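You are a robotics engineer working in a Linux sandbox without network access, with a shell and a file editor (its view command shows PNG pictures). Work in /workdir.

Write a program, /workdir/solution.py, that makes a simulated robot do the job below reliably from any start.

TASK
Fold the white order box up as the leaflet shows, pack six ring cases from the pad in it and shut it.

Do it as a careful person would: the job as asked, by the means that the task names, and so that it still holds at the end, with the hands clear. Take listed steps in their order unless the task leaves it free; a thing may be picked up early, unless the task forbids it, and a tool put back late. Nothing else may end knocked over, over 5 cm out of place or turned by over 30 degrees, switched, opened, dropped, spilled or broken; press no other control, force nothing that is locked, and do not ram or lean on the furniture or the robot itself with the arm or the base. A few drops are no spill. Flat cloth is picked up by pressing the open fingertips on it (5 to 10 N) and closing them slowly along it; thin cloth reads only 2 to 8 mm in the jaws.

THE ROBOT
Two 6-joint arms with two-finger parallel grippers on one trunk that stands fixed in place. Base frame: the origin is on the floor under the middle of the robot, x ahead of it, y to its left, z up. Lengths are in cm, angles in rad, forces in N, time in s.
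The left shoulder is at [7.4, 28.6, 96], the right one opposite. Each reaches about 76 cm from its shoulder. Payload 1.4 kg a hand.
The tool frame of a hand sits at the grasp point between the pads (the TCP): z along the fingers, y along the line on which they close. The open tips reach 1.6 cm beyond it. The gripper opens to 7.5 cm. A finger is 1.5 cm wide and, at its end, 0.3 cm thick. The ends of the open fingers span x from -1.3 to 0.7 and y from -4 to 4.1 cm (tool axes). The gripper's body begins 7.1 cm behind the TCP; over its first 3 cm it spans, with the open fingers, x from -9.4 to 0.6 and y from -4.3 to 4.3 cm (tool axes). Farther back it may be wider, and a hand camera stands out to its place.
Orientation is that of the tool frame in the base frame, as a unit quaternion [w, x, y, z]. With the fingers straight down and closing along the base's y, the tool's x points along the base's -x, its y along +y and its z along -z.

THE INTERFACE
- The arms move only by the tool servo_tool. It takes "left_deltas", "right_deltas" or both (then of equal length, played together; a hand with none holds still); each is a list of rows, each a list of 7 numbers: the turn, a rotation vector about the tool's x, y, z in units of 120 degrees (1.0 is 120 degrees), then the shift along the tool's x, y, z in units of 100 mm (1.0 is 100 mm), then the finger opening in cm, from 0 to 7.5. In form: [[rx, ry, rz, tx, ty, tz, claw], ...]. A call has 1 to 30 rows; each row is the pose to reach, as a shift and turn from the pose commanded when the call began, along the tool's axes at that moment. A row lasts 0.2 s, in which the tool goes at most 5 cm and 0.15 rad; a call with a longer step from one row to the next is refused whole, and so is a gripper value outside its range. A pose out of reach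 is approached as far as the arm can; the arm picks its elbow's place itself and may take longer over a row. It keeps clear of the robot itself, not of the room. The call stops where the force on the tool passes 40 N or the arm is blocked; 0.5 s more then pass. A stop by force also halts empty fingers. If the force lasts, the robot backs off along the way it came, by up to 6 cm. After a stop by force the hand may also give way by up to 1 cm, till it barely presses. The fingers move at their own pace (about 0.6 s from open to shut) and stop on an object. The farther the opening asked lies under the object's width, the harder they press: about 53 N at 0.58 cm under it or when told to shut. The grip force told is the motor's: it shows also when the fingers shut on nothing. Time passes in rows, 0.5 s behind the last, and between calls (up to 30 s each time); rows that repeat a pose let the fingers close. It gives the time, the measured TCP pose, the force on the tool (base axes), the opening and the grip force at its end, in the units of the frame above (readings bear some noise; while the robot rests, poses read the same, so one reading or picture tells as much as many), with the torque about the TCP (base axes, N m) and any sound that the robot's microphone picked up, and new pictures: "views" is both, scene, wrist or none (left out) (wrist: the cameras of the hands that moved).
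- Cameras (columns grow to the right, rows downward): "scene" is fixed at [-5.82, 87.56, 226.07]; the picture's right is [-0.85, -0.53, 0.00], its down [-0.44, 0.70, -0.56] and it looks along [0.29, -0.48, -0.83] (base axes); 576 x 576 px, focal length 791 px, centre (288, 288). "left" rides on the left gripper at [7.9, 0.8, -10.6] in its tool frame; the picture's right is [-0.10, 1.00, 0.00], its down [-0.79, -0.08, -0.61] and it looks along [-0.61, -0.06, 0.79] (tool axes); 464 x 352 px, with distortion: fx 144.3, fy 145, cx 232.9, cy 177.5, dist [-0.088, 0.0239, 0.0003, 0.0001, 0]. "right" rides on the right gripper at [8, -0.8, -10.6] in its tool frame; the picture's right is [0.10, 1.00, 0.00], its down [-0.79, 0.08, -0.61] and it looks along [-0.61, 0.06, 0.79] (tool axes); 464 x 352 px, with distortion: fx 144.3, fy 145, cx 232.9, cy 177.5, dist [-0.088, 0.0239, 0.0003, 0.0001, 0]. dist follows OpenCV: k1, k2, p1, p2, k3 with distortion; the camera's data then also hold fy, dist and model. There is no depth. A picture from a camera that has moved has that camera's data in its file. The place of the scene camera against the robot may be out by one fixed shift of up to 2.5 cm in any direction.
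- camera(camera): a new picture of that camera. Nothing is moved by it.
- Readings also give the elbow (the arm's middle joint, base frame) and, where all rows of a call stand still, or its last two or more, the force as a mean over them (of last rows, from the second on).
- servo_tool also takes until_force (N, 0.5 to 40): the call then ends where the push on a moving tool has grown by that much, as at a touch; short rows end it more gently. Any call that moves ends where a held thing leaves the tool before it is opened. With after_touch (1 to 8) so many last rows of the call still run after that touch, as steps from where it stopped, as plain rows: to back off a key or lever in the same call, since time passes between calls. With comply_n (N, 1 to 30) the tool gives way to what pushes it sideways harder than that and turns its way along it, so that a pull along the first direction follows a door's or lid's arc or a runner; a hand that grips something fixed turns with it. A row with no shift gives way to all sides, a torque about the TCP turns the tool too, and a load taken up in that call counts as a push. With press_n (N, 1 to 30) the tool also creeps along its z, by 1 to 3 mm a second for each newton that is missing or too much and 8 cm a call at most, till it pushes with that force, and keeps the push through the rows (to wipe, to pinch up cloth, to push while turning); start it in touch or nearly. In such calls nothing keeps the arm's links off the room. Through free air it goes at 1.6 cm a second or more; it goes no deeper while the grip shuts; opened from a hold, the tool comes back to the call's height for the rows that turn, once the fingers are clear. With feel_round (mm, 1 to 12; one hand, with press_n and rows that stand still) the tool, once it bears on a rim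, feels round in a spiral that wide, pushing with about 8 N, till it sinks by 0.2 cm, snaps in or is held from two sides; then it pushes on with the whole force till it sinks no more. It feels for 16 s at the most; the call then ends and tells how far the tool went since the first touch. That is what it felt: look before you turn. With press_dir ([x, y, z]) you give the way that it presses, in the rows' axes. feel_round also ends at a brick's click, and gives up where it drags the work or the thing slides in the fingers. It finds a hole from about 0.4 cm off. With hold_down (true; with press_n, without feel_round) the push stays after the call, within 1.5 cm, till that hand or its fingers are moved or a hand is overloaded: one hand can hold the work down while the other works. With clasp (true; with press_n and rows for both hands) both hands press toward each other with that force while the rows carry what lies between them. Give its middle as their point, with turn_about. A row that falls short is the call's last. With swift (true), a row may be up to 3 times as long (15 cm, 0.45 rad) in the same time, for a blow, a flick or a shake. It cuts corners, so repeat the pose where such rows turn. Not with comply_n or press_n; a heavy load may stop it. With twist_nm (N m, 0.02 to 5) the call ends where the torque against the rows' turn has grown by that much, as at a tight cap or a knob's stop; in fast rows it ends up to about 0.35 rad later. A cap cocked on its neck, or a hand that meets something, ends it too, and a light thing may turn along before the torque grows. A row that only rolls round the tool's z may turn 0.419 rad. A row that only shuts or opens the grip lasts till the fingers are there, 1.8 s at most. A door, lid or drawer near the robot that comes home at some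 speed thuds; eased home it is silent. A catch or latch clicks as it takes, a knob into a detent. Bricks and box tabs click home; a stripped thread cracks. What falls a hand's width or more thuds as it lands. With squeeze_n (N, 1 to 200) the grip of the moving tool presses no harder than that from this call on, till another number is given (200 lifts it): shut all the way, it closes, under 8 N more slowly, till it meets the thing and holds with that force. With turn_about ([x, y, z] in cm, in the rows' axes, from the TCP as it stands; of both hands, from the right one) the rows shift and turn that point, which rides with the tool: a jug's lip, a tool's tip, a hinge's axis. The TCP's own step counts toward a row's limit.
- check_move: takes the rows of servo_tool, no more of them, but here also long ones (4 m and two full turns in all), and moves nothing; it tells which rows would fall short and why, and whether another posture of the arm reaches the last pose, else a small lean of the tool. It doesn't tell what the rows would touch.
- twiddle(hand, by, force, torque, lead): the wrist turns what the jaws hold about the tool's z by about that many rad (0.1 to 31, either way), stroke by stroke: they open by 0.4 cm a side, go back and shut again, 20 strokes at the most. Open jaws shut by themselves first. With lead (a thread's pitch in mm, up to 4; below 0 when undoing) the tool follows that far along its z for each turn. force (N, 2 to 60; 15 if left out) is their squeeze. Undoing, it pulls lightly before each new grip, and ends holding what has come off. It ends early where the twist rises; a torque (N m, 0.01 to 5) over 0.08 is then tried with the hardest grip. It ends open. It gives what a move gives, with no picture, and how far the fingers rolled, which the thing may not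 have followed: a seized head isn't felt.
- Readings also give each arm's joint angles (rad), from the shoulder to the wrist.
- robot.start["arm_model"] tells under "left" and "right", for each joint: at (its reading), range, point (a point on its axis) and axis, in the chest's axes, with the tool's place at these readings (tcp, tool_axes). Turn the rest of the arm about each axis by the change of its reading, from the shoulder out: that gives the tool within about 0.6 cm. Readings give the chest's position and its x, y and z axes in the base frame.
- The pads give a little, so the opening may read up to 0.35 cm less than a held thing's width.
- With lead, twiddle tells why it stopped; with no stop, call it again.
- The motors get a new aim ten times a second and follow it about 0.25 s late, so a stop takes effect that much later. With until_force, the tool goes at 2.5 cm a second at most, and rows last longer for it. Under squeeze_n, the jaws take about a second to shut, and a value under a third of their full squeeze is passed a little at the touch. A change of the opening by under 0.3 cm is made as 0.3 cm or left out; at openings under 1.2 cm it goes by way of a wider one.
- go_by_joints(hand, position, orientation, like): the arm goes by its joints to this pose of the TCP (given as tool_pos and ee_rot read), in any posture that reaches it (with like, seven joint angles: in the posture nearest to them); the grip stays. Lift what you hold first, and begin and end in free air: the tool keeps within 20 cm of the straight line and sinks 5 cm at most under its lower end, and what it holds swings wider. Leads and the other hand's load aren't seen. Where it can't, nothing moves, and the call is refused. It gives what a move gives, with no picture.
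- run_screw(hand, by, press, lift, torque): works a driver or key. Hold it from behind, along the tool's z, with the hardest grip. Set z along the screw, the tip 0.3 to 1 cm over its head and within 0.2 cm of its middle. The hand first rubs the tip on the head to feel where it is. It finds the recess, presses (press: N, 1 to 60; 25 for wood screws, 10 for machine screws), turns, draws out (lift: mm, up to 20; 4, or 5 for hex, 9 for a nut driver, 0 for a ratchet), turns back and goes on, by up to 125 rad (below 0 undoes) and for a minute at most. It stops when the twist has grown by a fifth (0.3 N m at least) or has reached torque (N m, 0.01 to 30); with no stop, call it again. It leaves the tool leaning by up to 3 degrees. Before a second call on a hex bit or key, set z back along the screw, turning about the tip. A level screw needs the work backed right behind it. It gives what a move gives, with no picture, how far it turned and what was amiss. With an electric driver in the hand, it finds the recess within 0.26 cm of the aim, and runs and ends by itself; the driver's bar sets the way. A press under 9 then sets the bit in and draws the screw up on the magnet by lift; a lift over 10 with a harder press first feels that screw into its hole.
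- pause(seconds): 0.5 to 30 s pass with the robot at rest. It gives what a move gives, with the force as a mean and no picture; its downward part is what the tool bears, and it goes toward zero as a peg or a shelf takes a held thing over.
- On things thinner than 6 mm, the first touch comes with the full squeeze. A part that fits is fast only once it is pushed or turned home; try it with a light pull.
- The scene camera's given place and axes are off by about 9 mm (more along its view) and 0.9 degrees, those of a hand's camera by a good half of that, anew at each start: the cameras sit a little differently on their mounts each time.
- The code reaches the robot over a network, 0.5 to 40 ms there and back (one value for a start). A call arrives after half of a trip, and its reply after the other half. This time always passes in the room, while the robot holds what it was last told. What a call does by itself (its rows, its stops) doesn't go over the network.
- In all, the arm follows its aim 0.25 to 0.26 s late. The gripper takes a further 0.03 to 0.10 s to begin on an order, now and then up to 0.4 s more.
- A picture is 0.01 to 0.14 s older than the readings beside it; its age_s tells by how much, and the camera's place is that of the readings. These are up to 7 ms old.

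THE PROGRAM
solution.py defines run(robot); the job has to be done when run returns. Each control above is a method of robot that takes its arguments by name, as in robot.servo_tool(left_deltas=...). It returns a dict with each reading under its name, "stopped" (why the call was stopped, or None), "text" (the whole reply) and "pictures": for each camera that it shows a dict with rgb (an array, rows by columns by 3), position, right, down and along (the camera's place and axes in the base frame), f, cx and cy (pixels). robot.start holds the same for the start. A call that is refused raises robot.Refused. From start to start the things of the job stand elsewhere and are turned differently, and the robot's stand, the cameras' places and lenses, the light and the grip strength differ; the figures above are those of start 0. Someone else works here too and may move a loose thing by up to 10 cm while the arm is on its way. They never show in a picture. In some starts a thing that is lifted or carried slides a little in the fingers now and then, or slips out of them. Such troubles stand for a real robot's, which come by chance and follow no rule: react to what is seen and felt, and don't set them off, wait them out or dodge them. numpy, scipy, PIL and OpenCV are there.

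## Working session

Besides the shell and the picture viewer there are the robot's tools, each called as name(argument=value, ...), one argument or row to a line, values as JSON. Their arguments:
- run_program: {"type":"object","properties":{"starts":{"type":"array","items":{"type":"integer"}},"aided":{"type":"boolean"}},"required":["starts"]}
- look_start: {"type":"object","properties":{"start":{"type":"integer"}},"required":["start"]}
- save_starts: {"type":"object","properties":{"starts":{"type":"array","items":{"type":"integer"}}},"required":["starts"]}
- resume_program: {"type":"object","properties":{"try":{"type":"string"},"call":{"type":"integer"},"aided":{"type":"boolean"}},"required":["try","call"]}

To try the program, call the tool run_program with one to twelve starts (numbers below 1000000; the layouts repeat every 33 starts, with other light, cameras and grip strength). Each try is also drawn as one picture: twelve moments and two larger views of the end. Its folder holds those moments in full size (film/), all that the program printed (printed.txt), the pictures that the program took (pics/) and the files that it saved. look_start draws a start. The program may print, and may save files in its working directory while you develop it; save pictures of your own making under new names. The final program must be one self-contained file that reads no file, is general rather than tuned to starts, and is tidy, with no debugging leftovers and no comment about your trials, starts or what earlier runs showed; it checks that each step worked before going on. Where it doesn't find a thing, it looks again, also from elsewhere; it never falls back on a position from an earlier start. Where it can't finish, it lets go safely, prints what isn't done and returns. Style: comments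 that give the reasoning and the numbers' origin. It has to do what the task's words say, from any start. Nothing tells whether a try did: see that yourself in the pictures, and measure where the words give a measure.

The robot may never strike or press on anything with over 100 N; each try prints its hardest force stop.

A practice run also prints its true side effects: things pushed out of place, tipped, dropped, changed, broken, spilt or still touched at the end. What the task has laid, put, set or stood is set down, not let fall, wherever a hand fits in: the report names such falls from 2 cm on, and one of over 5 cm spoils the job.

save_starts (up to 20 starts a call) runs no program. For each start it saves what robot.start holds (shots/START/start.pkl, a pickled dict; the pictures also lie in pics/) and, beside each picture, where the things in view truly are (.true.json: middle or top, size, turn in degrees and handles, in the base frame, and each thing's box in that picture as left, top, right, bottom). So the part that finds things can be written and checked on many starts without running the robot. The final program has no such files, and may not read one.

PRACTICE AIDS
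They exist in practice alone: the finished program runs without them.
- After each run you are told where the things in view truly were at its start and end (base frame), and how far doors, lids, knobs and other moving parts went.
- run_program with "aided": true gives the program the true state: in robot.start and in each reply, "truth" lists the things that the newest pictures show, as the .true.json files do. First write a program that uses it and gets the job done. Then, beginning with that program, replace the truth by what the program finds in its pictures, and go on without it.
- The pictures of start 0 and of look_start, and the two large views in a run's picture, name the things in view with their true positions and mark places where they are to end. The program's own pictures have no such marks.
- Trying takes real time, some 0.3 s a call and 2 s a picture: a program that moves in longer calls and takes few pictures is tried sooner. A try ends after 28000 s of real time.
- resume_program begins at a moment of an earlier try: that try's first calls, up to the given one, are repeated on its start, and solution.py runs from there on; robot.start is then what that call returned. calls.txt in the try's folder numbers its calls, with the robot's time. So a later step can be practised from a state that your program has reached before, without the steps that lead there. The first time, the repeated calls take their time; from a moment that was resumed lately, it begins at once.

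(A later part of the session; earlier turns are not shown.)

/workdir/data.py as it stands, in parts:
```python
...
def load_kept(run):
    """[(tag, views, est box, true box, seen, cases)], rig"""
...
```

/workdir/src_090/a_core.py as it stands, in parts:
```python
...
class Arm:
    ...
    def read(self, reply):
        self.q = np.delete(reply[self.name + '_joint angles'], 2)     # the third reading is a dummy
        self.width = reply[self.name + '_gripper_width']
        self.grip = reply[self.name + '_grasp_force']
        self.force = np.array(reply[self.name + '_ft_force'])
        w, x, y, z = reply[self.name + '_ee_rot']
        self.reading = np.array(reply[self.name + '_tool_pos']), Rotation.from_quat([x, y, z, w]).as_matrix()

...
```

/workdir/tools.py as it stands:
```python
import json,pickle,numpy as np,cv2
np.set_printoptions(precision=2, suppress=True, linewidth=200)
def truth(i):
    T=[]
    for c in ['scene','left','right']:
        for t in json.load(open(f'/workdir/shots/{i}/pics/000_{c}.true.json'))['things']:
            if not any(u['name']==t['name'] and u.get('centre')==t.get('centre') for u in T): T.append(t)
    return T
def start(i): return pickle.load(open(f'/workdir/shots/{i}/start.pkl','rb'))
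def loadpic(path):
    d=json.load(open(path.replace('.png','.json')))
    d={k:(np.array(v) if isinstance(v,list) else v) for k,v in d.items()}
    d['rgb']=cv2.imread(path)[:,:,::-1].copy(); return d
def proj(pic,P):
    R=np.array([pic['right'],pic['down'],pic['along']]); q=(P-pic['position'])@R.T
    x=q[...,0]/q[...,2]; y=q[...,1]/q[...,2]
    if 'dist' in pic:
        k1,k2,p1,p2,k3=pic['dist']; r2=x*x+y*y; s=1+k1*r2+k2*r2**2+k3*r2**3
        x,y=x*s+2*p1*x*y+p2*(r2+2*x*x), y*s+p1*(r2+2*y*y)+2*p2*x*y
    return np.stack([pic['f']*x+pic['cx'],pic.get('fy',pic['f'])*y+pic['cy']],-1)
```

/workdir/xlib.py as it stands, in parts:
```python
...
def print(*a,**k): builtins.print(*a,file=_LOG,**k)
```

```bash
cd /workdir; cat src/g_lid.py src/h_pack.py dev.py exp40.py lg.sh; nproc; free -g
```

```text
# ----------------------------------------------------------------------------------------------- lid

def roll_onto(rig, box, name):
    """Start a flat wing: take the lid by its flap and roll the whole box over onto the wing, which stays on the table."""
    arm, s = rig.left, np.sign(LEVEL_CREASES[name][0][0])
    pivot = box.at(s * WING_X, 22)
    need(box.at(s * (WING_X + 3), 22)[0] > rig.edge, f'the {name}')

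    def rolled(c, angle):
        tip, R = arm.tip(c.pose(0, c.width - 2.8, 0, 0))
        roll = turn(s * np.radians(angle) * box.axes[:, 1])
        return arm.aim(pivot + roll @ (tip - pivot), roll @ R, 0, -min(6, angle / 2) * UP, box.at(s * 12, 25))

    def most(c):
        if min(map(arm.slack, (c.hover(), c.pose(0, 1, 0, 0)))) < 0.05:
            return -1
        return next((a - 5 for a in range(5, 56, 5) if arm.slack(rolled(c, a)) < 0.05), 55)

    slants = (0, 10, -10, 20, -20, 30, -30, 37, -37)
    c = max((Crease(arm, box, 'lid flap', flip, -s * 3, slant) for slant in slants for flip in (1, -1)), key=most)
    way = [rolled(c, angle) for angle in np.linspace(0, most(c), 10)]
    need(most(c) >= 35 and rig.clear(arm, way), f'the {name}')
    height = clamp(rig, c, 2.8)
    rig.move(arm, *way, *way[-1:] * 6, *way[::-1])
    unclamp(rig, c, height)


def start_lid(rig, box):
    """Take the lid by its flap and lift its end off the table.

    On the way down the hand keeps some of its lean, which bends the flap in, but not so far that it would rest
    square: its spring against the front wall is what keeps the box shut.
    """
    c = best_crease(rig, box, 'lid flap', 44)
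    height, most = c.width - 2, c.most_lean(58)

    def at(angle, lean, gap=0.0, out=0.0):
        R, t = box.folded({'back wall': 0.7 * angle, 'lid': 0.3 * angle}).panel_poses()['lid']
        hinge = R @ [0, FLAP_Y, CARD / 2] + t - c.origin
        r = height + out
        return c.pose(hinge @ c.out - r * sin(lean), hinge[2] + r * cos(lean), lean, gap, OUTER, -angle / 60)

    way = [w for w in (at(angle, angle) for angle in np.linspace(0, most, 10)) if c.arm.slack(w) > 0.02]
    with holding_floor(rig, rig.right, box, 2):
        clamp(rig, c, 2)
        rig.move(c.arm, *way, *way[-1:] * 6, *[at(angle, lean) for angle, lean in ((40, 44), (30, 42), (22, 40), (18, 38), (18, 38))])
        rig.fly(c.arm, at(18, 25, 0.5), at(18, 10, 1.5), at(18, 0, 2.5, 1), at(18, 0, 4, 2), at(18, 0, 4, 4),
                c.pose(1, 14, 0, 4), c.pose(5, 14, 0, 0))
    box.angles |= {'back wall': 5, 'lid': 5, 'lid flap': 65}


def on_lid(arm, box, back, lid, d, lean=45, push=0.0, off=0.0):
    """Waypoint with the shut fingers on the lid's outside, d from its crease, for these angles of the creases."""
    R = hand_axes(box, -22, lean, 0)
    tip, _, normal = touch_from_behind(box.folded({'back wall': back, 'lid': lid}), 'lid', (0, LID_Y + d), R)
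    return arm.aim(tip - off * normal, R, 0, push * normal, tip)


def behind_lid(arm, box, Y, z, lean):
    return arm.aim(box.at(0, Y, z), hand_axes(box, -22, lean, 0), 0)


def standing_lid(arm, box):
    """Waypoints that come down behind the lid, get under its end and swing it upright."""
    back, lid = box.angles['back wall'], box.angles['lid']
    _, Y, z = box.local(arm.tip(on_lid(arm, box, back, lid, 13, off=0.7))[0])
    z, Y_free = max(z, 0.7), max(Y + 6, 22)
    way = [behind_lid(arm, box, Y_free, max(z + 6, 12), 20), behind_lid(arm, box, Y + 4.5, z + 0.5, 45), behind_lid(arm, box, Y, z, 45)]
    steps = [(b, l, 13, 0.8) for b, l in np.linspace([back, lid], [max(back, 58), max(lid, 20)], 8)[1:]]
    steps += [(max(back, b), max(lid, 22), d, push) for b, d, push in ((66, 11.5, 1), (75, 10, 1.2), (84, 8, 1.5))]
    return way + [on_lid(arm, box, b, l, d, push=push) for b, l, d, push in steps]


def raise_back(rig, box):
    """Crease the back wall by pushing it against the ears. The hand then waits behind the lid, which stays half open."""
    arm = rig.left
    way = standing_lid(arm, box) + [on_lid(arm, box, 90, 25, d, push=push) for d, push in ((6, 2), (4, 2.5), *[(3, 3.5)] * 8)]
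    away = [behind_lid(arm, box, *place) for place in ((10, 7, 45), (15, 7, 45), (20, 7, 45), (26, 10, 35), (29, 16, 20))]
    with holding_floor(rig, rig.right, box, 2):
        need(rig.clear(arm, way + away), 'the lid')
        rig.travel(arm, way[0])
        rig.move(arm, *way[1:])
        rig.fly(arm, *away)
    box.angles |= {'back wall': 40, 'lid': 12}


def shut_lid(rig, box):
    """Push the lid over at its middle, which keeps the back wall up, and tuck the flap in with the other hand.

    That hand first steadies the box by the front wall's top.
    """
    left, right = rig.arms
    flap = box.angles['lid flap']

    def lowered(*steps):
        return [on_lid(left, box, 90, lid, d, np.interp(lid, [30, 84], [42, 20]), push) for lid, d, push in steps]

    def tucking(R):
        def on_flap(lid, angle, r, off=0.0):
            shape = box.folded({'back wall': 90, 'lid': lid, 'lid flap': angle})
            tip, _, normal = touch_from_behind(shape, 'lid flap', (-2, FLAP_Y + r), R)
            return right.aim(tip - off * normal, R, 0, (angle - flap) / 20 * normal)

        spot, push = box.at(-2, FRONT_Y + 0.2, 5.2), 0.15 * box.axes[:, 1] - UP
        return [[right.aim(spot + z * UP, R, 0) for z in (8, 3, 1.5, 0.8, 0.3)] + [right.aim(spot, R, 0, f * push) for f in (0, 4, 8, 12, 15)],
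                [right.aim(spot, R, 0, f * push) for f in (8, 2)] +
                [right.aim(box.at(-2, Y, z), R, 0) for Y, z in ((-9, 5.6), (-12, 7), (-12, 10.5))] +
                [on_flap(66, flap, 3, 1.2)] + [on_flap(66, angle, 3) for angle in np.linspace(flap, 118, 6)],
                [on_flap(71, 116, 3)], [on_flap(76, 116, 2.3)], [right.aim(box.at(-2, Y, z), R, 0) for Y, z in ((-9, 6.5), (-13, 10))]]

    options = (tucking(hand_axes(box, x, y, plate)) for y in (-40, -50) for x in (0, -10, -20, -30) for plate in (0, -30))
    steady, tuck, lower, lowest, away = need(next((ways for ways in options if rig.clear(right, sum(ways, []))), None), 'the lid flap')
    over = standing_lid(left, box)
    over += lowered(*[step for step in ((30, 8.5, 1.8), (40, 9, 1.9), (48, 9, 2), (56, 9, 2), (62, 9, 2), (65, 9, 2))
                      if step[0] > min(60, box.angles['lid'])])
    home = lowered((90, 9, 5), (90, 9, 8), (90, 9, 10))
    need(rig.clear(left, over + home), 'the lid')
    rig.travel(right, steady[0])
    rig.move(right, *steady[1:])
    rig.travel(left, over[0])
    for arm, way in ((left, over[1:]), (right, tuck), (left, lowered((70, 9, 2.5))), (right, lower), (left, lowered((75, 9, 3))),
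                     (right, lowest), (left, lowered((81, 9, 4))), (right, away), (left, lowered((86, 9, 4)))):
        rig.move(arm, *way)
    # The finger is 5.7 cm up if the flap has gone in and 7.6 cm if it stands on the wall, where it would be crushed.
    if box.local(left.tip()[0])[2] < 6.9:
        rig.move(left, *home)
        box.angles |= {'back wall': 90, 'lid': 90, 'lid flap': 90}
    rig.park(right, left)


# ------------------------------------------------------------------------------------------- packing
# Two rows of three, farthest from the arm first. The fingers close across the rows, or across the columns where the
# arm reaches better that way, and there are 2 cm for them. Slanted by 20 degrees or more they clear the walls.

PLANS = [(0, [(X, Y) for Y in (3.3, -2.9) for X in (5.5, 0, -5.5)], (20, 25, 30, 35)),
         (90, [(X, Y) for Y in (3.4, -2.2) for X in (5.9, 0, -5.9)], (20, 25, 30, 35, 40))]


def case_grip(arm, centre, yaw, slant, opening, rise=0.0, press=0.0):
    """Waypoint with the fingers on two faces of a case, slanting back toward the robot."""
    R = yawed(yaw) @ turn([0, -np.radians(slant), 0]) @ DOWN
    return arm.aim(centre + 0.3 * R[:, 2] + rise * UP, R, opening, -press * UP)


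def in_reach(arm, centre, yaw, slant):
    return min(arm.slack(case_grip(arm, centre, yaw, slant, 5, rise)) for rise in (0, 7)) > 0.04


def packing_plan(rig, box):
    """For each place in the box: its centre, the hand's yaw there and the slants that reach it."""
    for heading, places, slants in PLANS:
        centres, yaw = [box.at(*place, CARD + CASE_HEIGHT / 2) for place in places], box.yaw + heading
        plan = [(centre, yaw, [slant for slant in slants if in_reach(rig.right, centre, yaw, slant)]) for centre in centres]
        if all(slants for *_, slants in plan):
            return plan
    raise OutOfReach('the inside of the box is out of reach')


def choose_grip(arm, centre, yaw, slants):
    """The hand's yaw and slant at a case, and its slant in the box. Where these differ the case is set down on an edge."""
    yaws = sorted(((yaw + 45) % 90 - 45 + quarter for quarter in (-90, 0, 90)), key=lambda a: abs(a - 15))[:2]
    options = [(a + twist, slant, there) for a in yaws for twist in (0, -12, 12) for slant in range(20, 55, 5) for there in slants
               if abs(slant - there) <= 15 and in_reach(arm, centre, a + twist, slant)]
    return min(need(options, 'a ring case'),
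               key=lambda o: 3 * abs(o[1] - o[2]) + o[1] + 2 * abs((o[0] - yaw + 45) % 90 - 45) + abs(o[0] - 15) / 20)


def pick_case(rig, centre, yaw, slant):
    """Grip a case and lift it just clear of the walls. True if it is in the fingers then."""
    arm = rig.right
    grip = partial(case_grip, arm, centre, yaw, slant)
    rig.travel(arm, grip(6.4, 5))
    if rig.move(arm, *[grip(6.4, rise) for rise in (3, 1.8, 0.7, 0, 0)], *[grip(CASE - 0.4)] * 4) and holds_case(arm):
        rig.move(arm, *[grip(CASE - 0.4, rise) for rise in (1, 3, 5.5)])
        if holds_case(arm):
            return True
    rig.fly(arm, np.r_[arm.sent[:6], 6.4], grip(6.4, 7))
    return False


def holds_case(arm):
    return arm.grip > 4 and abs(arm.width - CASE) < 0.5


def set_case(rig, centre, yaw, slant):
    """Lower the held case onto the box's floor and let go."""
    grip = partial(case_grip, rig.right, centre, yaw, slant)
    rig.move(rig.right, *[grip(CASE - 0.4, rise) for rise in (4, 2, 0.8, 0.3)], *[grip(CASE - 0.4, 0, 2)] * 2)
    rig.fly(rig.right, *[grip(CASE + 0.7, rise) for rise in (0, 0, 1, 3, 5, 7)])


# ---- dev hooks
import pickle, os, glob, sys, time
np.set_printoptions(precision=2, suppress=True, linewidth=200)
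_LOG = open('log.txt', 'w', buffering=1)
DEV = {'spy': None, 'job': None, 'trace': {}, 'n0': 0, 't': 0}
def log(*a): print(*[round(float(v), 2) if isinstance(v, (float, np.floating)) else v for v in a], file=_LOG)
TRUE = {'box': None, 'seen': set(), 'cases': []}
def note_truth(reply):
    DEV['t'] = reply.get('t', DEV['t'])
    if not reply.get('truth'): return
    box = TRUE['box'] = TRUE['box'] or Box(0, 0, 0); TRUE['seen'] = set(); TRUE['cases'] = []
    for t in reply['truth']:
        n = t['name']
        if n == 'white order box': box.x, box.y, box.yaw = *t['centre'][:2], (t['yaw'] + 90) % 360 - 90; TRUE['tilt'] = t.get('tilt', 0); TRUE['seen'].add('floor')
        elif n.startswith('white order box ') and 'now' in t: box.angles[n[16:]] = t['now']; TRUE['seen'].add(n[16:])
        elif n == 'ring case': TRUE['cases'].append((np.array(t['centre']), t['yaw'], t.get('tilt', 0)))
def short(n): return ''.join(w[0] for w in n.split())
def brief(box): return ' '.join('%s=%.0f' % (short(n), a) for n, a in box.angles.items() if abs(a) > 1.5)
def why(rig):
    return ' | '.join(l for l in rig.reply['text'].split('\n') if 'stopped' in l or 'reach' in l)[:170]
def stamp(): return '#%d/%.0fs' % (DEV['n0'] + (DEV['spy'].n if DEV['spy'] else 0), DEV['t'])
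class Spy:
    """passes calls on, notes the truth, counts calls"""
    def __init__(s, robot): s.r = robot; s.start = robot.start; s.Refused = robot.Refused; s.n = 0; note_truth(robot.start); DEV['spy'] = s
    def __getattr__(s, name):
        def call(**k):
            if DEV['t'] > DEV.get('limit', 1e9): DEV['limit'] = 1e9; raise Trouble('dev time limit')
            s.n += 1; r = getattr(s.r, name)(**k); note_truth(r)
            for l in r['text'].split('\n'):
                if any(w in l for w in ('click', 'thud', 'crack')): log('   SOUND', stamp(), l[:100])
            return r
        return call
def keep(tag, views, box):
    item = (tag, [(v.data, v.R, v.p, v.nudge.copy(), v.arm and v.arm.name) for v in views], box and (box.x, box.y, box.yaw, dict(box.angles)),
            TRUE['box'] and (TRUE['box'].x, TRUE['box'].y, TRUE['box'].yaw, dict(TRUE['box'].angles)), set(TRUE['seen']), list(TRUE['cases']), stamp())
    with open('kept.pkl', 'ab') as f: pickle.dump(item, f)
def save_state():
    j = DEV['job']
    if j is None or j.pad is None: return
    state = dict(arms=[(a.offsets, a.shift, a.mount, a.sent) for a in j.rig.arms], edge=j.rig.edge, pad=j.pad, far=j.farthest, loose=list(j.loose), home=j.home, box=(j.box.x, j.box.y, j.box.yaw, dict(j.box.angles)))
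    with open('states.pkl', 'ab') as f: pickle.dump((DEV['n0'] + DEV['spy'].n, state), f)
def load_state(job, run, call):
    best = None
    with open('/workdir/runs/%s/states.pkl' % run, 'rb') as f:
        while True:
            try: n, state = pickle.load(f)
            except EOFError: break
            if n <= call: best = state
    for a, v in zip(job.rig.arms, best['arms']): a.offsets, a.shift, a.mount = v[:3]; a.lost = True
    job.rig.edge, job.pad, job.farthest, job.home, job.box = best['edge'], best['pad'], best['far'], best['home'], Box(*best['box'])
    DEV['n0'] = call; job.loose = best.get('loose', job.loose)
    for a in job.rig.arms: job.rig.fly(a, a.sent)
def report(kind, *a):
    T = TRUE['box']
    if kind == 'fit':
        old, box, loose, share, count = a
        text = ' '.join('%s=%.0f%s' % (short(n), box.angles[n], '(%.0f)' % T.angles[n] if T and n in TRUE['seen'] and abs(T.angles[n] - box.angles[n]) > 2.5 else '' if not T or n in TRUE['seen'] else '?') for n in loose)
        if T: text += ''.join(' !%s=%.0f(%.0f)' % (short(n), box.angles[n], T.angles[n]) for n in TRUE['seen'] if n not in loose and abs(T.angles[n] - box.angles[n]) > 9)
        err = ' err %.1f %.1f %.1f' % (box.x - T.x, box.y - T.y, box.yaw - T.yaw) if T and 'floor' in TRUE['seen'] else ''
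        log('  %s %s %.2f/%d at %.1f %.1f %.0f%s %s' % (stamp(), 'see' if share >= 0.48 else 'BAD', share, count, box.x, box.y, box.yaw, err, text))
    elif kind == 'pressed':
        rig, c, most = a
        if T and not isinstance(rig, Rehearsal): log('    pressed', most, np.round(c.now(), 1), 'w %.1f f %.0f' % (c.arm.width, np.linalg.norm(c.arm.force)), 'true %.0f' % T.angles[c.name], 'mv', c.box.local(T.at(0, 0))[:2].round(1))
    else:
        centre, yaw = a[:2]
        true = min(TRUE['cases'], key=lambda c: np.linalg.norm(c[0] - centre)) if TRUE['cases'] else None
        log('  %s case' % stamp(), centre[:2].round(1), [round(float(v)) for v in a[1:]], *(['err', (centre - true[0])[:2].round(1), round((yaw - true[1] + 45) % 90 - 45)] if true else []))
def _announce(name):
    f = globals()[name]
    def g(rig, *a, **k):
        if not isinstance(rig, Rehearsal): save_state(); log(stamp(), name, *[v for v in [*a, *k.values()] if isinstance(v, str)])
        return f(rig, *a, **k)
    g.__name__ = name; globals()[name] = g
for _n in 'lift stand overbend carry fold_ear raise_front lock_front press_tabs roll_onto start_lid raise_back shut_lid pick_case set_case'.split(): _announce(_n)
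_move = Rig.move
def _traced(self, arm, *way):
    n = DEV['trace'].get(sys._getframe(1).f_code.co_name)
    if not n: return _move(self, arm, *way)
    box = DEV['job'].box
    for i in range(0, len(way), n):
        ok = _move(self, arm, *way[i:i + n]); T = TRUE['box']
        ch = ' '.join('%s=%.0f' % (short(k), v) for k, v in T.angles.items() if k in TRUE['seen'] and abs(v - box.angles[k]) > 2.5) if T else ''
        log('      ', arm.name[0], box.local(arm.tip()[0]).round(1), 'w %.1f g %.0f f %.0f' % (arm.width, arm.grip, np.linalg.norm(arm.force)), ch, *(['mv', (T.at(0, 0) - box.at(0, 0))[:2].round(1), round(T.yaw - box.yaw)] if T else []))
        if not ok: return False
    return True
Rig.move = _traced
_init = Job.__init__
def _job(self, rig): _init(self, rig); DEV['job'] = self
Job.__init__ = _job


def run(robot):
    DEV['limit'] = 1000
    main(Spy(robot))
#!/bin/bash
# lg.sh run start from to
grep -v resync runs/$1_start$2/log.txt | sed 's/^ *//; s/the force on the tool passed.*/FORCE/; s/; the commanded.*//; s/stopped in //; s/ (left hand)/L/; s/ (right hand)/R/; s/the held thing left the tool/SLID/; s/the arm was blocked.*/BLOCKED/; s/ !wt=90([0-9]*)//' | sed -n "$3,$4p" | cut -c1-${5:-130}
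2
               total        used        free      shared  buff/cache   available
Mem:               3           0           3           0           0           3
Swap:              0           0           0
```

```bash
cd /workdir; ./lg.sh 090 41 1 200 150 | tail -n +3 | awk 'NR>28'
```

```text
pressed 48 [-13.    1.3  27.8] w 1.3 f 4 true 136 mv [10.3 -3.4]
#168/246s see 0.68/438 at 42.7 12.6 2 err 0.1 0.1 0.2 ls=82 rs=1 iw=6? lfe=-1? lbe=5(-1)
#168/246s lift right side
#178/265s see 0.69/437 at 42.5 12.5 2 err 0.2 0.1 0.3 ls=81 rs=23(19) iw=6(1) lfe=-1 lbe=10? rfe=1 rbe=0?
#178/265s overbend right side
STOP row 30L: BLOCKED
pressed 54 [-2.3  2.5 58.6] w 1.0 f 2 true 127 mv [-0.2 -0.2]
#191/299s see 0.59/485 at 42.5 11.9 3 err 0.3 0.0 0.1 ls=80 rs=86 iw=5(1) lfe=-1 lbe=10? rfe=-8 rbe=-6?
#191/299s lift inner wall
#201/314s see 0.57/441 at 42.8 12.2 4 err 0.6 -0.1 0.6 ls=79 rs=86 iw=26(17) lfe=-1? lbe=10? rfe=-6 rbe=-6
#207/317s see 0.60/524 at 42.1 12.7 4 err -0.1 0.4 0.6 ls=81 rs=86 iw=17? lfe=-1? lbe=5(-1) rfe=-7? rbe=-5(-9)
#213/328s fold_ear left back ear
#217/340s fold_ear right back ear
#230/360s see 0.68/549 at 42.3 12.5 3 err 0.1 0.2 0.5 ls=67 rs=70 iw=18? lfe=-1 lbe=96 rfe=-8? rbe=87
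#236/364s BAD 0.38/404 at 44.3 11.6 4 err 2.1 -0.7 0.9 ls=57(66) rs=70 iw=54(17) lfe=-4(-1) lbe=94 rfe=-3(-8) rbe=84?
#236/364s BAD 0.39/408 at 44.2 11.7 4 err 2.0 -0.6 1.0 ls=57(66) rs=71(68) iw=52(17) lfe=-4(-1) lbe=94 rfe=-3(-8) rbe=85?
#242/369s see 0.67/341 at 42.6 12.2 4 err 0.4 -0.1 1.1 ls=65 rs=68 iw=23? lfe=-1 lbe=94 rfe=-7 rbe=86
#245/375s fold_ear left front ear
#249/387s fold_ear right front ear
#262/407s see 0.66/396 at 42.6 12.3 3 err 0.4 -0.0 0.4 ls=66 rs=69 iw=22(17) lfe=89 lbe=94 rfe=91 rbe=87?
#262/407s stand left side
#265/418s stand right side
#274/436s see 0.64/485 at 42.9 12.4 3 err 0.3 -0.0 0.4 ls=81 rs=86 lfe=89 rfe=90 lbe=95 rbe=86? fw=6(0) iw=8(17)
#274/436s raise_front
#290/462s see 0.49/507 at 42.8 12.6 4 err 0.2 0.2 0.6 ls=81 rs=87 lfe=89 rfe=90 lbe=95 rbe=87? fw=47 iw=20
#290/462s lock_front
#297/479s press_tabs
#311/498s see 0.55/512 at 42.8 12.8 3 err 0.3 -0.1 -0.1 ls=82 rs=87 lfe=87 rfe=87 lbe=96 rbe=87? fw=54 iw=95(74) !wt=0(22)
#311/498s lock_front
#327/522s see 0.49/527 at 42.8 13.3 3 err 0.3 -0.1 0.0 ls=82 rs=87 lfe=90 rfe=87 lbe=95 rbe=86? fw=54 iw=91(74) !wt=0(18)
#327/522s lock_front
#343/547s see 0.58/538 at 42.6 13.8 2 err 0.2 -0.0 0.5 ls=82 rs=87 lfe=88 rfe=89 lbe=95 rbe=86? fw=53 iw=88(74) !wt=0(14)
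#343/547s lock_front
#359/571s see 0.50/541 at 42.6 14.1 2 err 0.4 0.0 -0.2 ls=80 rs=88 lfe=88 rfe=88 lbe=95 rbe=87? fw=52 iw=88(74) !wt=0(13)
#359/571s stand left side
#368/586s see 0.56/545 at 42.7 14.0 2 err 0.2 0.1 0.1 ls=82 rs=86 lfe=88 rfe=89 lbe=95 rbe=86? fw=52 iw=88(73) !wt=0(13)
#368/586s lock_front
#375/601s press_tabs
STOP row 8R: SLID
#392/622s BAD 0.47/440 at 42.9 14.3 2 err 0.2 -0.1 0.1 ls=82 rs=87 lfe=96(88) rfe=55(89) lbe=94 rbe=86? fw=57(52) iw=104(75) !wt=0(32)
#392/622s see 0.56/439 at 42.9 14.3 2 err 0.2 -0.1 0.1 ls=82 rs=87 lfe=96(88) rfe=55(89) lbe=94 rbe=86? fw=57(52) iw=104(75) !wt=0(32)
#395/631s fold_ear right front ear
#408/650s BAD 0.39/468 at 43.2 14.5 3 err 0.5 0.1 0.7 ls=78(82) rs=88(85) lfe=80 rfe=78(80) lbe=95 rbe=86? fw=45(41) iw=103(75) !wt=0(32)
#408/650s BAD 0.46/486 at 42.9 14.4 2 err 0.2 0.0 0.4 ls=82 rs=86 lfe=95(79) rfe=77(80) lbe=94 rbe=87? fw=46(41) iw=102(75) !wt=0(32)
#414/657s see 0.48/371 at 42.9 14.4 3 err 0.2 -0.0 0.7 ls=82 rs=85 lfe=97(79) rfe=81 lbe=94 rbe=86 fw=49? iw=99(75) !wt=0(32)
#414/657s lock_front
STOP row 19R: SLID
STOP row 3R: SLID
#426/678s press_tabs
SOUND #430/683s heard: click, click
#441/696s BAD 0.43/401 at 42.9 15.0 3 err 0.2 0.9 -0.0 ls=90 rs=90 lfe=90 rfe=90 lbe=105(95) rbe=96? fw=90 iw=90(100)
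#441/696s see 0.55/416 at 42.9 14.0 3 err 0.2 -0.1 0.1 ls=90 rs=90 lfe=90 rfe=90 lbe=94 rbe=85? fw=90 iw=90(100)
FRONT DONE
#447/704s BAD 0.45/507 at 42.6 15.2 3 err -0.1 1.1 0.1 lbe=96? rbe=94(86) llw=0 rlw=-1 lf=-15(0)
#447/704s see 0.49/504 at 42.6 14.8 3 err -0.1 0.7 0.1 lbe=101? rbe=91(86) llw=0 rlw=-0 lf=-11(0)
#447/704s lift lid flap
#457/718s see 0.56/475 at 42.4 14.4 3 err -0.2 0.4 -0.1 lbe=95 rbe=86 llw=-1 rlw=0 lf=21
#457/718s stand lid flap
#466/730s BAD 0.35/499 at 41.9 15.8 2 err -0.3 1.2 -0.7 lbe=99(94) rbe=96(86) llw=-1 rlw=-1 lf=31(43)
#466/730s see 0.51/499 at 42.0 15.0 3 err -0.2 0.4 -0.3 lbe=95 rbe=85 llw=-1 rlw=0 lf=44
#466/730s roll_onto left lid wing
cannot roll_onto the left lid wing is out of reach
place 41.95 14.96 2.74 -> 41.0 20 0
#480/738s see 0.48/431 at 42.2 15.3 3 err 0.0 0.7 -0.4 lbe=-2(94) rbe=94? llw=-1? rlw=-2? lf=12? !iw=90(100)
#480/738s carry
#491/754s BAD 0.45/450 at 41.0 19.9 1 err 0.1 0.9 0.6 lbe=-4(94) rbe=93(86) llw=-1? rlw=-1? lf=16? !iw=90(100)
#491/754s see 0.52/483 at 41.0 19.1 1 err 0.1 0.1 1.0 lbe=93 rbe=85 llw=-1? rlw=-0? lf=43? !iw=90(100)
#500/761s BAD 0.36/454 at 40.4 20.2 -0 err -0.5 1.2 -0.1 lbe=97 rbe=94(86) llw=-1 rlw=2 lf=-2(42)
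#500/761s see 0.54/456 at 40.8 19.4 0 err -0.1 0.4 0.4 lbe=95 rbe=86 llw=-1 rlw=0 lf=44
#500/761s roll_onto left lid wing
STOP row 5L: FORCE
#515/781s BAD 0.47/493 at 40.5 23.0 -1 err -0.0 0.7 0.2 lbe=102(94) rbe=92(86) llw=-3(0) rlw=0 lf=12?
#515/781s BAD 0.48/493 at 40.5 22.9 -1 err -0.0 0.6 0.2 lbe=101(94) rbe=91(86) llw=-1 rlw=0 lf=15?
#521/785s see 0.49/466 at 40.3 23.1 -1 err -0.2 0.8 0.4 lbe=93 rbe=87? llw=-2 rlw=1 lf=7(34)
#521/785s roll_onto left lid wing
STOP row 4L: FORCE
STOP row 5L: FORCE
#534/798s see 0.59/397 at 40.2 22.7 -0 err -0.3 0.4 0.6 lbe=95 rbe=86 llw=-1 rlw=-0 lf=35
#534/798s roll_onto left lid wing
STOP row 2L: FORCE
#547/815s BAD 0.39/438 at 40.0 25.7 -1 err -0.3 1.3 -0.2 lbe=107(94) rbe=96(86) llw=3 rlw=-2 lf=6(32)
#547/815s see 0.55/434 at 40.0 24.8 -1 err -0.3 0.4 0.2 lbe=94 rbe=86 llw=-1 rlw=-0 lf=34
#547/815s roll_onto left lid wing
STOP row 9L: FORCE
STOP row 3L: FORCE
#560/833s see 0.58/385 at 39.9 24.9 -1 err -0.4 0.3 -0.1 lbe=95 rbe=87 llw=-1 rlw=-1 lf=33
#560/833s roll_onto left lid wing
STOP row 9L: FORCE
STOP row 3L: FORCE
STOP row 6L: FORCE
#573/846s BAD 0.38/392 at 40.0 26.0 -1 err -0.3 1.4 -0.3 lbe=106(94) rbe=96(86) llw=-2 rlw=-2 lf=2(32)
#573/846s see 0.51/388 at 40.2 25.2 -1 err -0.1 0.6 0.3 lbe=100(94) rbe=91(86) llw=-6(0) rlw=3 lf=43(32)
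#573/846s roll_onto left lid wing
STOP row 2L: FORCE
#586/864s BAD 0.37/328 at 33.8 28.9 -12 err 0.7 0.2 2.5 lbe=100(94) rbe=90(86) llw=0 rlw=-8(1) lf=26(32)
#586/864s see 0.67/319 at 32.7 29.2 -15 err -0.4 0.5 0.4 lbe=99(94) rbe=87 llw=-3(0) rlw=-1 lf=34
#586/864s roll_onto left lid wing
#597/884s see 0.63/295 at 29.7 32.4 -21 err -1.0 0.6 -0.5 lbe=99(94) rbe=86 llw=-5(0) rlw=-4(1) lf=30
#597/884s roll_onto left lid wing
#608/904s BAD 0.35/278 at 29.1 34.0 -20 err -1.7 1.0 0.7 lbe=99(94) rbe=96(86) llw=-11(22) rlw=-3(1) lf=-3(52)
#608/904s BAD 0.40/276 at 28.9 33.4 -21 err -1.9 0.4 -0.1 lbe=99(94) rbe=86 llw=8(22) rlw=-6(1) lf=16(52)
#614/908s see 0.65/319 at 30.4 33.6 -21 err -0.4 0.6 0.3 lbe=96? rbe=86? llw=27(22) rlw=1 lf=49(52)
#614/908s roll_onto right lid wing
#625/928s see 0.65/255 at 29.7 34.0 -22 err -0.5 0.6 -0.2 lbe=96 rbe=86 llw=34(21) rlw=14 lf=50
#625/928s overbend left lid wing
cannot overbend the left lid wing is out of reach
place 29.71 34.02 -22.24 -> 41.0 14 0
#633/934s see 0.50/511 at 30.0 33.4 -22 err -0.2 0.0 0.1 lbe=94? rbe=85 llw=25? rlw=15? lf=53? !iw=90(100)
#633/934s carry
#645/956s BAD 0.47/424 at 41.2 14.9 -0 err 0.2 0.8 -0.0 lbe=-5(94) rbe=93? llw=25? rlw=12? lf=13? !iw=90(100)
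#645/956s BAD 0.46/454 at 41.2 14.9 -0 err 0.2 0.8 -0.2 lbe=102(94) rbe=92? llw=25? rlw=12? lf=15? !iw=90(100)
#651/961s BAD 0.43/461 at 41.2 15.1 0 err 0.2 1.0 0.1 lbe=92 rbe=95(86) llw=26? rlw=14? lf=4? !iw=90(100)
#651/961s BAD 0.42/471 at 41.2 14.9 0 err 0.2 0.8 0.2 lbe=102(94) rbe=94(86) llw=25? rlw=16? lf=65? !iw=90(100)
#657/965s BAD 0.43/509 at 41.1 14.9 -0 err 0.1 0.8 -0.2 lbe=104? rbe=94(86) llw=25? rlw=9? lf=6? !iw=90(100)
#657/965s BAD 0.43/508 at 41.1 14.9 -0 err 0.1 0.8 -0.1 lbe=103? rbe=94(86) llw=25? rlw=11? lf=53? !iw=90(100)
#663/970s BAD 0.45/470 at 41.2 14.7 0 err 0.2 0.6 0.5 lbe=96 rbe=95(86) llw=17? rlw=19 lf=53?
#663/970s BAD 0.46/470 at 41.2 14.7 0 err 0.2 0.6 0.5 lbe=94 rbe=95(86) llw=19? rlw=20(17) lf=50?
```

```bash
cd /workdir; ./lg.sh 090 39 1 200 150 | tail -32; echo ------; ./lg.sh 090 44 1 300 150 | tail -52
```

```text
pressed 54 [-3.6 -0.  53. ] w 0.7 f 17 true 167 mv [ 0.9 -0.3]
#517/827s see 0.51/557 at 41.2 14.9 4 err -0.1 0.3 -0.7 lbe=94 rbe=87 llw=90 rlw=94 lf=50
WINGS DONE
#523/830s see 0.50/525 at 41.4 14.8 4 err 0.1 0.2 -0.6 lbe=94 rbe=87 bw=95(0) l=107? lf=21?
place 41.36 14.82 4.37 -> 38.0 14.62 0
#564/840s BAD 0.44/432 at 41.3 15.6 5 err 0.0 1.0 -0.3 lbe=105(94) rbe=100? bw=87? l=112? lf=38?
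#564/840s BAD 0.44/441 at 41.3 15.7 5 err 0.0 1.1 -0.4 lbe=105(94) rbe=101? bw=87? l=112? lf=39?
#570/847s BAD 0.44/381 at 41.6 15.0 4 err 0.3 0.4 -1.3 lbe=98(94) rbe=91(88) bw=96(0) l=106(-0) lf=7?
#570/847s BAD 0.44/421 at 41.6 14.3 5 err 0.3 -0.3 -0.5 lbe=88(94) rbe=83(88) bw=90(0) l=107(-0) lf=64?
#576/853s see 0.53/269 at 41.3 15.3 4 err 0.0 0.7 -0.7 lbe=107? rbe=102(88) bw=93? l=82? lf=70?
#576/853s carry
#587/870s see 0.50/455 at 38.1 14.0 1 err 0.1 -0.1 -0.1 lbe=92 rbe=86 bw=93(0) l=109? lf=39?
#600/877s BAD 0.41/135 at 37.9 15.3 1 err -0.1 1.2 -0.0 lbe=105? rbe=101(88) bw=23(0) l=79(-0) lf=37(51)
#600/877s BAD 0.41/397 at 38.0 14.7 1 err 0.0 0.6 0.3 lbe=95? rbe=89 bw=94(0) l=107(-0) lf=11(51)
#606/884s BAD 0.46/359 at 38.0 14.4 1 err -0.0 0.3 -0.0 lbe=91(94) rbe=86 bw=93(0) l=105(-0) lf=24(51)
#606/884s see 0.49/383 at 38.0 14.6 1 err -0.0 0.5 -0.1 lbe=94 rbe=88 bw=95(0) l=108(-0) lf=24(51)
#606/884s raise_back
cannot raise_back the lid is out of reach
place 37.96 14.58 0.86 -> 41.0 14.26 0
#623/906s BAD 0.45/411 at 38.1 15.1 1 err 0.1 1.0 -0.0 lbe=107(94) rbe=101? bw=95? l=103? lf=56?
#623/906s BAD 0.47/426 at 38.1 15.0 1 err 0.1 0.9 -0.1 lbe=106(94) rbe=100? bw=87? l=108? lf=57?
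#629/913s BAD 0.44/414 at 38.1 15.0 1 err 0.1 0.9 -0.4 lbe=107(94) rbe=100(88) bw=93(0) l=108(-0) lf=4?
#629/913s see 0.49/425 at 38.1 14.1 1 err 0.1 -0.0 -0.4 lbe=93 rbe=86 bw=94(0) l=110(-0) lf=26?
#629/913s carry
#640/933s BAD 0.45/411 at 40.9 15.1 1 err 0.1 0.8 -0.3 lbe=106(94) rbe=100(88) bw=103(0) l=98? lf=53?
#640/933s BAD 0.45/423 at 40.9 15.2 1 err 0.1 0.9 -0.3 lbe=105(94) rbe=100(88) bw=88(0) l=112? lf=32?
#646/940s BAD 0.47/385 at 41.1 15.0 1 err 0.3 0.7 -0.4 lbe=106? rbe=99? bw=103? l=98? lf=23?
#646/940s BAD 0.46/388 at 41.1 15.1 1 err 0.3 0.8 -0.4 lbe=104? rbe=98? bw=81? l=114? lf=8?
#652/946s BAD 0.46/296 at 41.1 15.0 -0 err 0.3 0.7 -1.4 lbe=104(94) rbe=96(88) bw=95(0) l=81? lf=60?
#652/946s BAD 0.43/424 at 41.0 15.2 1 err 0.2 0.9 -0.5 lbe=104(94) rbe=100(88) bw=98(0) l=103? lf=39?
#658/954s BAD 0.44/419 at 41.0 15.3 1 err 0.2 1.0 -0.4 lbe=106? rbe=99? bw=86? l=110? lf=28?
#658/954s BAD 0.45/440 at 41.0 15.2 1 err 0.2 0.9 -0.4 lbe=106? rbe=101? bw=95? l=107? lf=23?
------
#554/805s BAD 0.47/480 at 41.6 2.0 0 err 0.6 -0.2 0.3 lbe=91(94) rbe=90? bw=93? l=104? lf=50?
#554/805s BAD 0.42/405 at 41.5 2.7 0 err 0.5 0.5 0.2 lbe=-7(94) rbe=101? bw=84? l=108? lf=-4?
#560/811s BAD 0.37/357 at 41.5 2.4 0 err 0.5 0.2 0.4 lbe=96 rbe=94(92) bw=96(0) l=101(-0) lf=8?
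#560/811s BAD 0.42/419 at 41.6 2.4 0 err 0.6 0.2 0.5 lbe=95 rbe=95(92) bw=96(0) l=104(-0) lf=51?
#566/818s BAD 0.44/488 at 41.6 2.5 -0 err 0.6 0.3 -0.1 lbe=103? rbe=98(92) bw=2? l=-2? lf=52?
#566/818s BAD 0.41/491 at 41.6 2.6 0 err 0.6 0.4 0.4 lbe=103? rbe=102(92) bw=87? l=113? lf=30?
#572/824s see 0.50/241 at 41.7 2.2 -0 err 0.7 -0.0 -0.4 lbe=94 rbe=91 bw=95(0) l=81(-0) lf=76?
#572/824s carry
#583/841s BAD 0.46/498 at 41.4 4.3 16 err 0.4 0.5 0.3 lbe=100(94) rbe=102(92) bw=100(0) l=100? lf=40?
#583/841s BAD 0.47/497 at 41.3 4.4 16 err 0.3 0.6 0.2 lbe=104(94) rbe=103(92) bw=98(0) l=101? lf=44?
#589/848s see 0.50/346 at 41.4 4.0 16 err 0.4 0.2 0.2 lbe=94? rbe=92 bw=95? l=85? lf=55?
#599/856s see 0.52/418 at 41.1 4.0 16 err 0.1 0.2 0.1 lbe=91 rbe=91 bw=93(0) l=107(-0) lf=6(52)
#599/856s raise_back
#615/881s see 0.48/350 at 41.6 3.3 16 err 0.4 -0.1 0.1 lbe=93? rbe=89 bw=90(0) l=87? lf=82(52)
DONE folding
#620/887s case [ 36.9 -31. ] [-14, -14, 20, 20] err [ 0.1 -0.6] 1
#620/887s pick_case
#625/895s BAD 0.36/51 at 41.5 3.0 17 err 0.3 -0.4 1.1  !bw=90(0)
#627/896s BAD 0.34/49 at 41.7 2.7 20 err 0.5 -0.7 3.7  !bw=90(0)
#629/897s BAD 0.36/50 at 41.6 2.7 20 err 0.4 -0.7 3.6  !bw=90(0)
#629/897s set_case
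#636/905s case [ 39.5 -22.6] [-14, -14, 20, 20] err [ 0.1 -0.3] 0
#636/905s pick_case
#641/913s BAD 0.47/150 at 41.5 3.4 16 err 0.3 -0.0 -0.0  !bw=90(0)
#643/914s BAD 0.45/149 at 41.5 3.4 16 err 0.3 -0.0 0.0  !bw=90(0)
#645/915s BAD 0.47/148 at 41.5 3.3 16 err 0.3 -0.1 -0.0  !bw=90(0)
#645/915s set_case
#652/923s case [ 44.5 -33.4] [-22, -22, 20, 20] err [ 0.1 -0.6] 0
#652/923s pick_case
#657/931s see 0.49/176 at 41.6 3.5 16 err 0.4 0.1 0.1  !bw=90(0) !lf=82(52)
#657/931s set_case
#664/939s case [ 42.2 -14.5] [-20, -20, 20, 20] err [ 0.2 -0.3] 0
#664/939s pick_case
#669/946s BAD 0.42/83 at 41.5 3.3 16 err 0.3 -0.1 -0.2  !lf=82(52)
#671/947s BAD 0.41/84 at 41.4 3.3 16 err 0.2 -0.1 -0.3  !lf=82(52)
#673/948s BAD 0.43/84 at 41.5 3.3 16 err 0.3 -0.1 -0.2  !lf=82(52)
#673/948s set_case
#680/956s case [ 47.  -25.3] [-16, -16, 20, 20] err [ 0.  -0.6] 0
#680/956s pick_case
#685/962s BAD 0.35/176 at 41.7 2.6 16 err 0.5 -0.8 0.1  !iw=90(99)
#687/963s see 0.48/179 at 41.5 3.3 16 err 0.3 -0.1 0.0  !iw=90(99)
#687/963s set_case
#694/971s case [ 50.  -16.9] [-14, -14, 20, 20] err [ 0.4 -0.3] 0
#694/971s pick_case
#699/978s BAD 0.44/164 at 41.6 3.4 16 err 0.4 0.0 0.1  !iw=90(99) !lf=82(52)
#701/979s BAD 0.46/170 at 41.6 3.4 16 err 0.4 -0.0 0.1  !iw=90(99) !lf=82(52)
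#703/981s BAD 0.46/170 at 41.6 3.4 16 err 0.4 -0.0 0.1  !iw=90(99) !lf=82(52)
#703/981s set_case
#711/987s see 0.50/340 at 41.6 3.3 16 err 0.4 -0.1 0.1  !iw=90(99) !lf=82(52)
count [[5.4, 3.3], [0.1, 2.9], [5.4, -3.2], [0.1, -3.1], [-5.7, 3.5], [-6.0, -3.1]]
DONE packing
#719/993s shut_lid
```

```bash
cd /workdir; cat t60.py; cat t64.py; cat lib.py | head -30; python3 - <<'E'
exec(open('/workdir/data.py').read())
import glob
for r in sorted(glob.glob('runs/0[89]*/kept.pkl')):
    n=r.split('/')[1]
    try:
        K,_=load_kept(n); print(n,len(K),end='; ')
    except Exception as e: print(n,'ERR',end='; ')
E
df -h /workdir | tail -1
```

```text
exec(open('/workdir/data.py').read())
import sys
run=sys.argv[1]; idx=[int(a) for a in sys.argv[2:]]
K,rig=load_kept(run)
if not idx:
    with open(f'/workdir/runs/{run}/kept.pkl','rb') as f:
        i=0; out=[]
        while True:
            try: it=pickle.load(f)
            except EOFError: break
            out.append('%d:%s'%(i,it[6])); i+=1
    print(' '.join(out))
else:
    sheet([draw(v,None,1.7) for i in idx for v in K[i][1][:2]],2)
# overlay of the TRUE box (pose refined locally) : t64.py run stamp [run stamp ...]
exec(open('/workdir/data.py').read())
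import sys
def stamps(run):
    out=[]
    with open(f'/workdir/runs/{run}/kept.pkl','rb') as f:
        while True:
            try: out.append(int(pickle.load(f)[6][1:].split('/')[0]))
            except EOFError: return out
ims=[]
for run,st in zip(sys.argv[1::2],sys.argv[2::2]):
    K,rig=load_kept(run); tag,views,est,T,seen,_=K[stamps(run).index(int(st))]
    clues=[Clues(v) for v in views]; box=T.folded({})
    s0=agreement(box,clues)[0]
    slide_to_fit(box,clues,PANELS,0.9,1,0.3)
    for span in (3,2,2): refine(box,clues,[],span)
    print(run,st,'%.2f -> %.2f'%(s0,agreement(box,clues)[0]),np.round([box.x-T.x,box.y-T.y,box.yaw-T.yaw],1),[c.view.nudge[3:].round(1).tolist() for c in clues])
    ims+=[draw_fit(c,box,2,(32,0,432,260)) for c in clues]
sheet(ims,2)
import sys, importlib.util, glob, os, numpy as np
sys.path.insert(0,'/workdir')
import tools
src=''.join(open(f).read() for f in sorted(glob.glob('/workdir/src/[a-y]_*.py')))
exec(src)
def log(*a): print(*a)
def keep(*a): pass
class FakeRobot:
    def __init__(s,i=0): s.start=tools.start(i)
085_start33 7; 085_start34 3; 085_start39 7; 085_start41 6; 085_start43 8; 085_start46 1; 085_start47 7; 085_start50 3; 085_start52 7; 085_start53 7; 085_start57 7; 085_start62 7; 087_start33 41; 087_start39 38; 087_start44 48; 087_start46 59; 087_start52 30; 087_start56 55; 090_start33 20; 090_start39 54; 090_start41 50; 090_start44 67; 090_start46 7; 090_start50 16; 090_start52 28; 090_start56 20; /dev/vda        252G  3.8G   78G   5% /
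```

```bash
cd /workdir; python3 t60.py 090_start39 | tr ' ' '\n' | tail -24 | tr '\n' ' '; python3 t64.py 090_start39 523 090_start41 645
```

```text
30:#422/661s 31:#433/681s 32:#444/705s 33:#452/710s 34:#458/715s 35:#464/719s 36:#475/738s 37:#482/745s 38:#494/774s 39:#503/791s 40:#517/827s 41:#523/830s 42:#564/840s 43:#570/847s 44:#576/853s 45:#587/870s 46:#600/877s 47:#606/884s 48:#623/906s 49:#629/913s 50:#640/933s 51:#646/940s 52:#652/946s 53:#658/954s 090_start39 523 0.31 -> 0.49 [ 0.1  0.2 -0.6] [[0.0, -0.1, -0.1], [-0.0, 0.1, 0.1]]
090_start41 645 0.33 -> 0.54 [0.3 0.1 0.1] [[0.0, 0.0, -0.0], [-0.0, -0.0, 0.1]]
```

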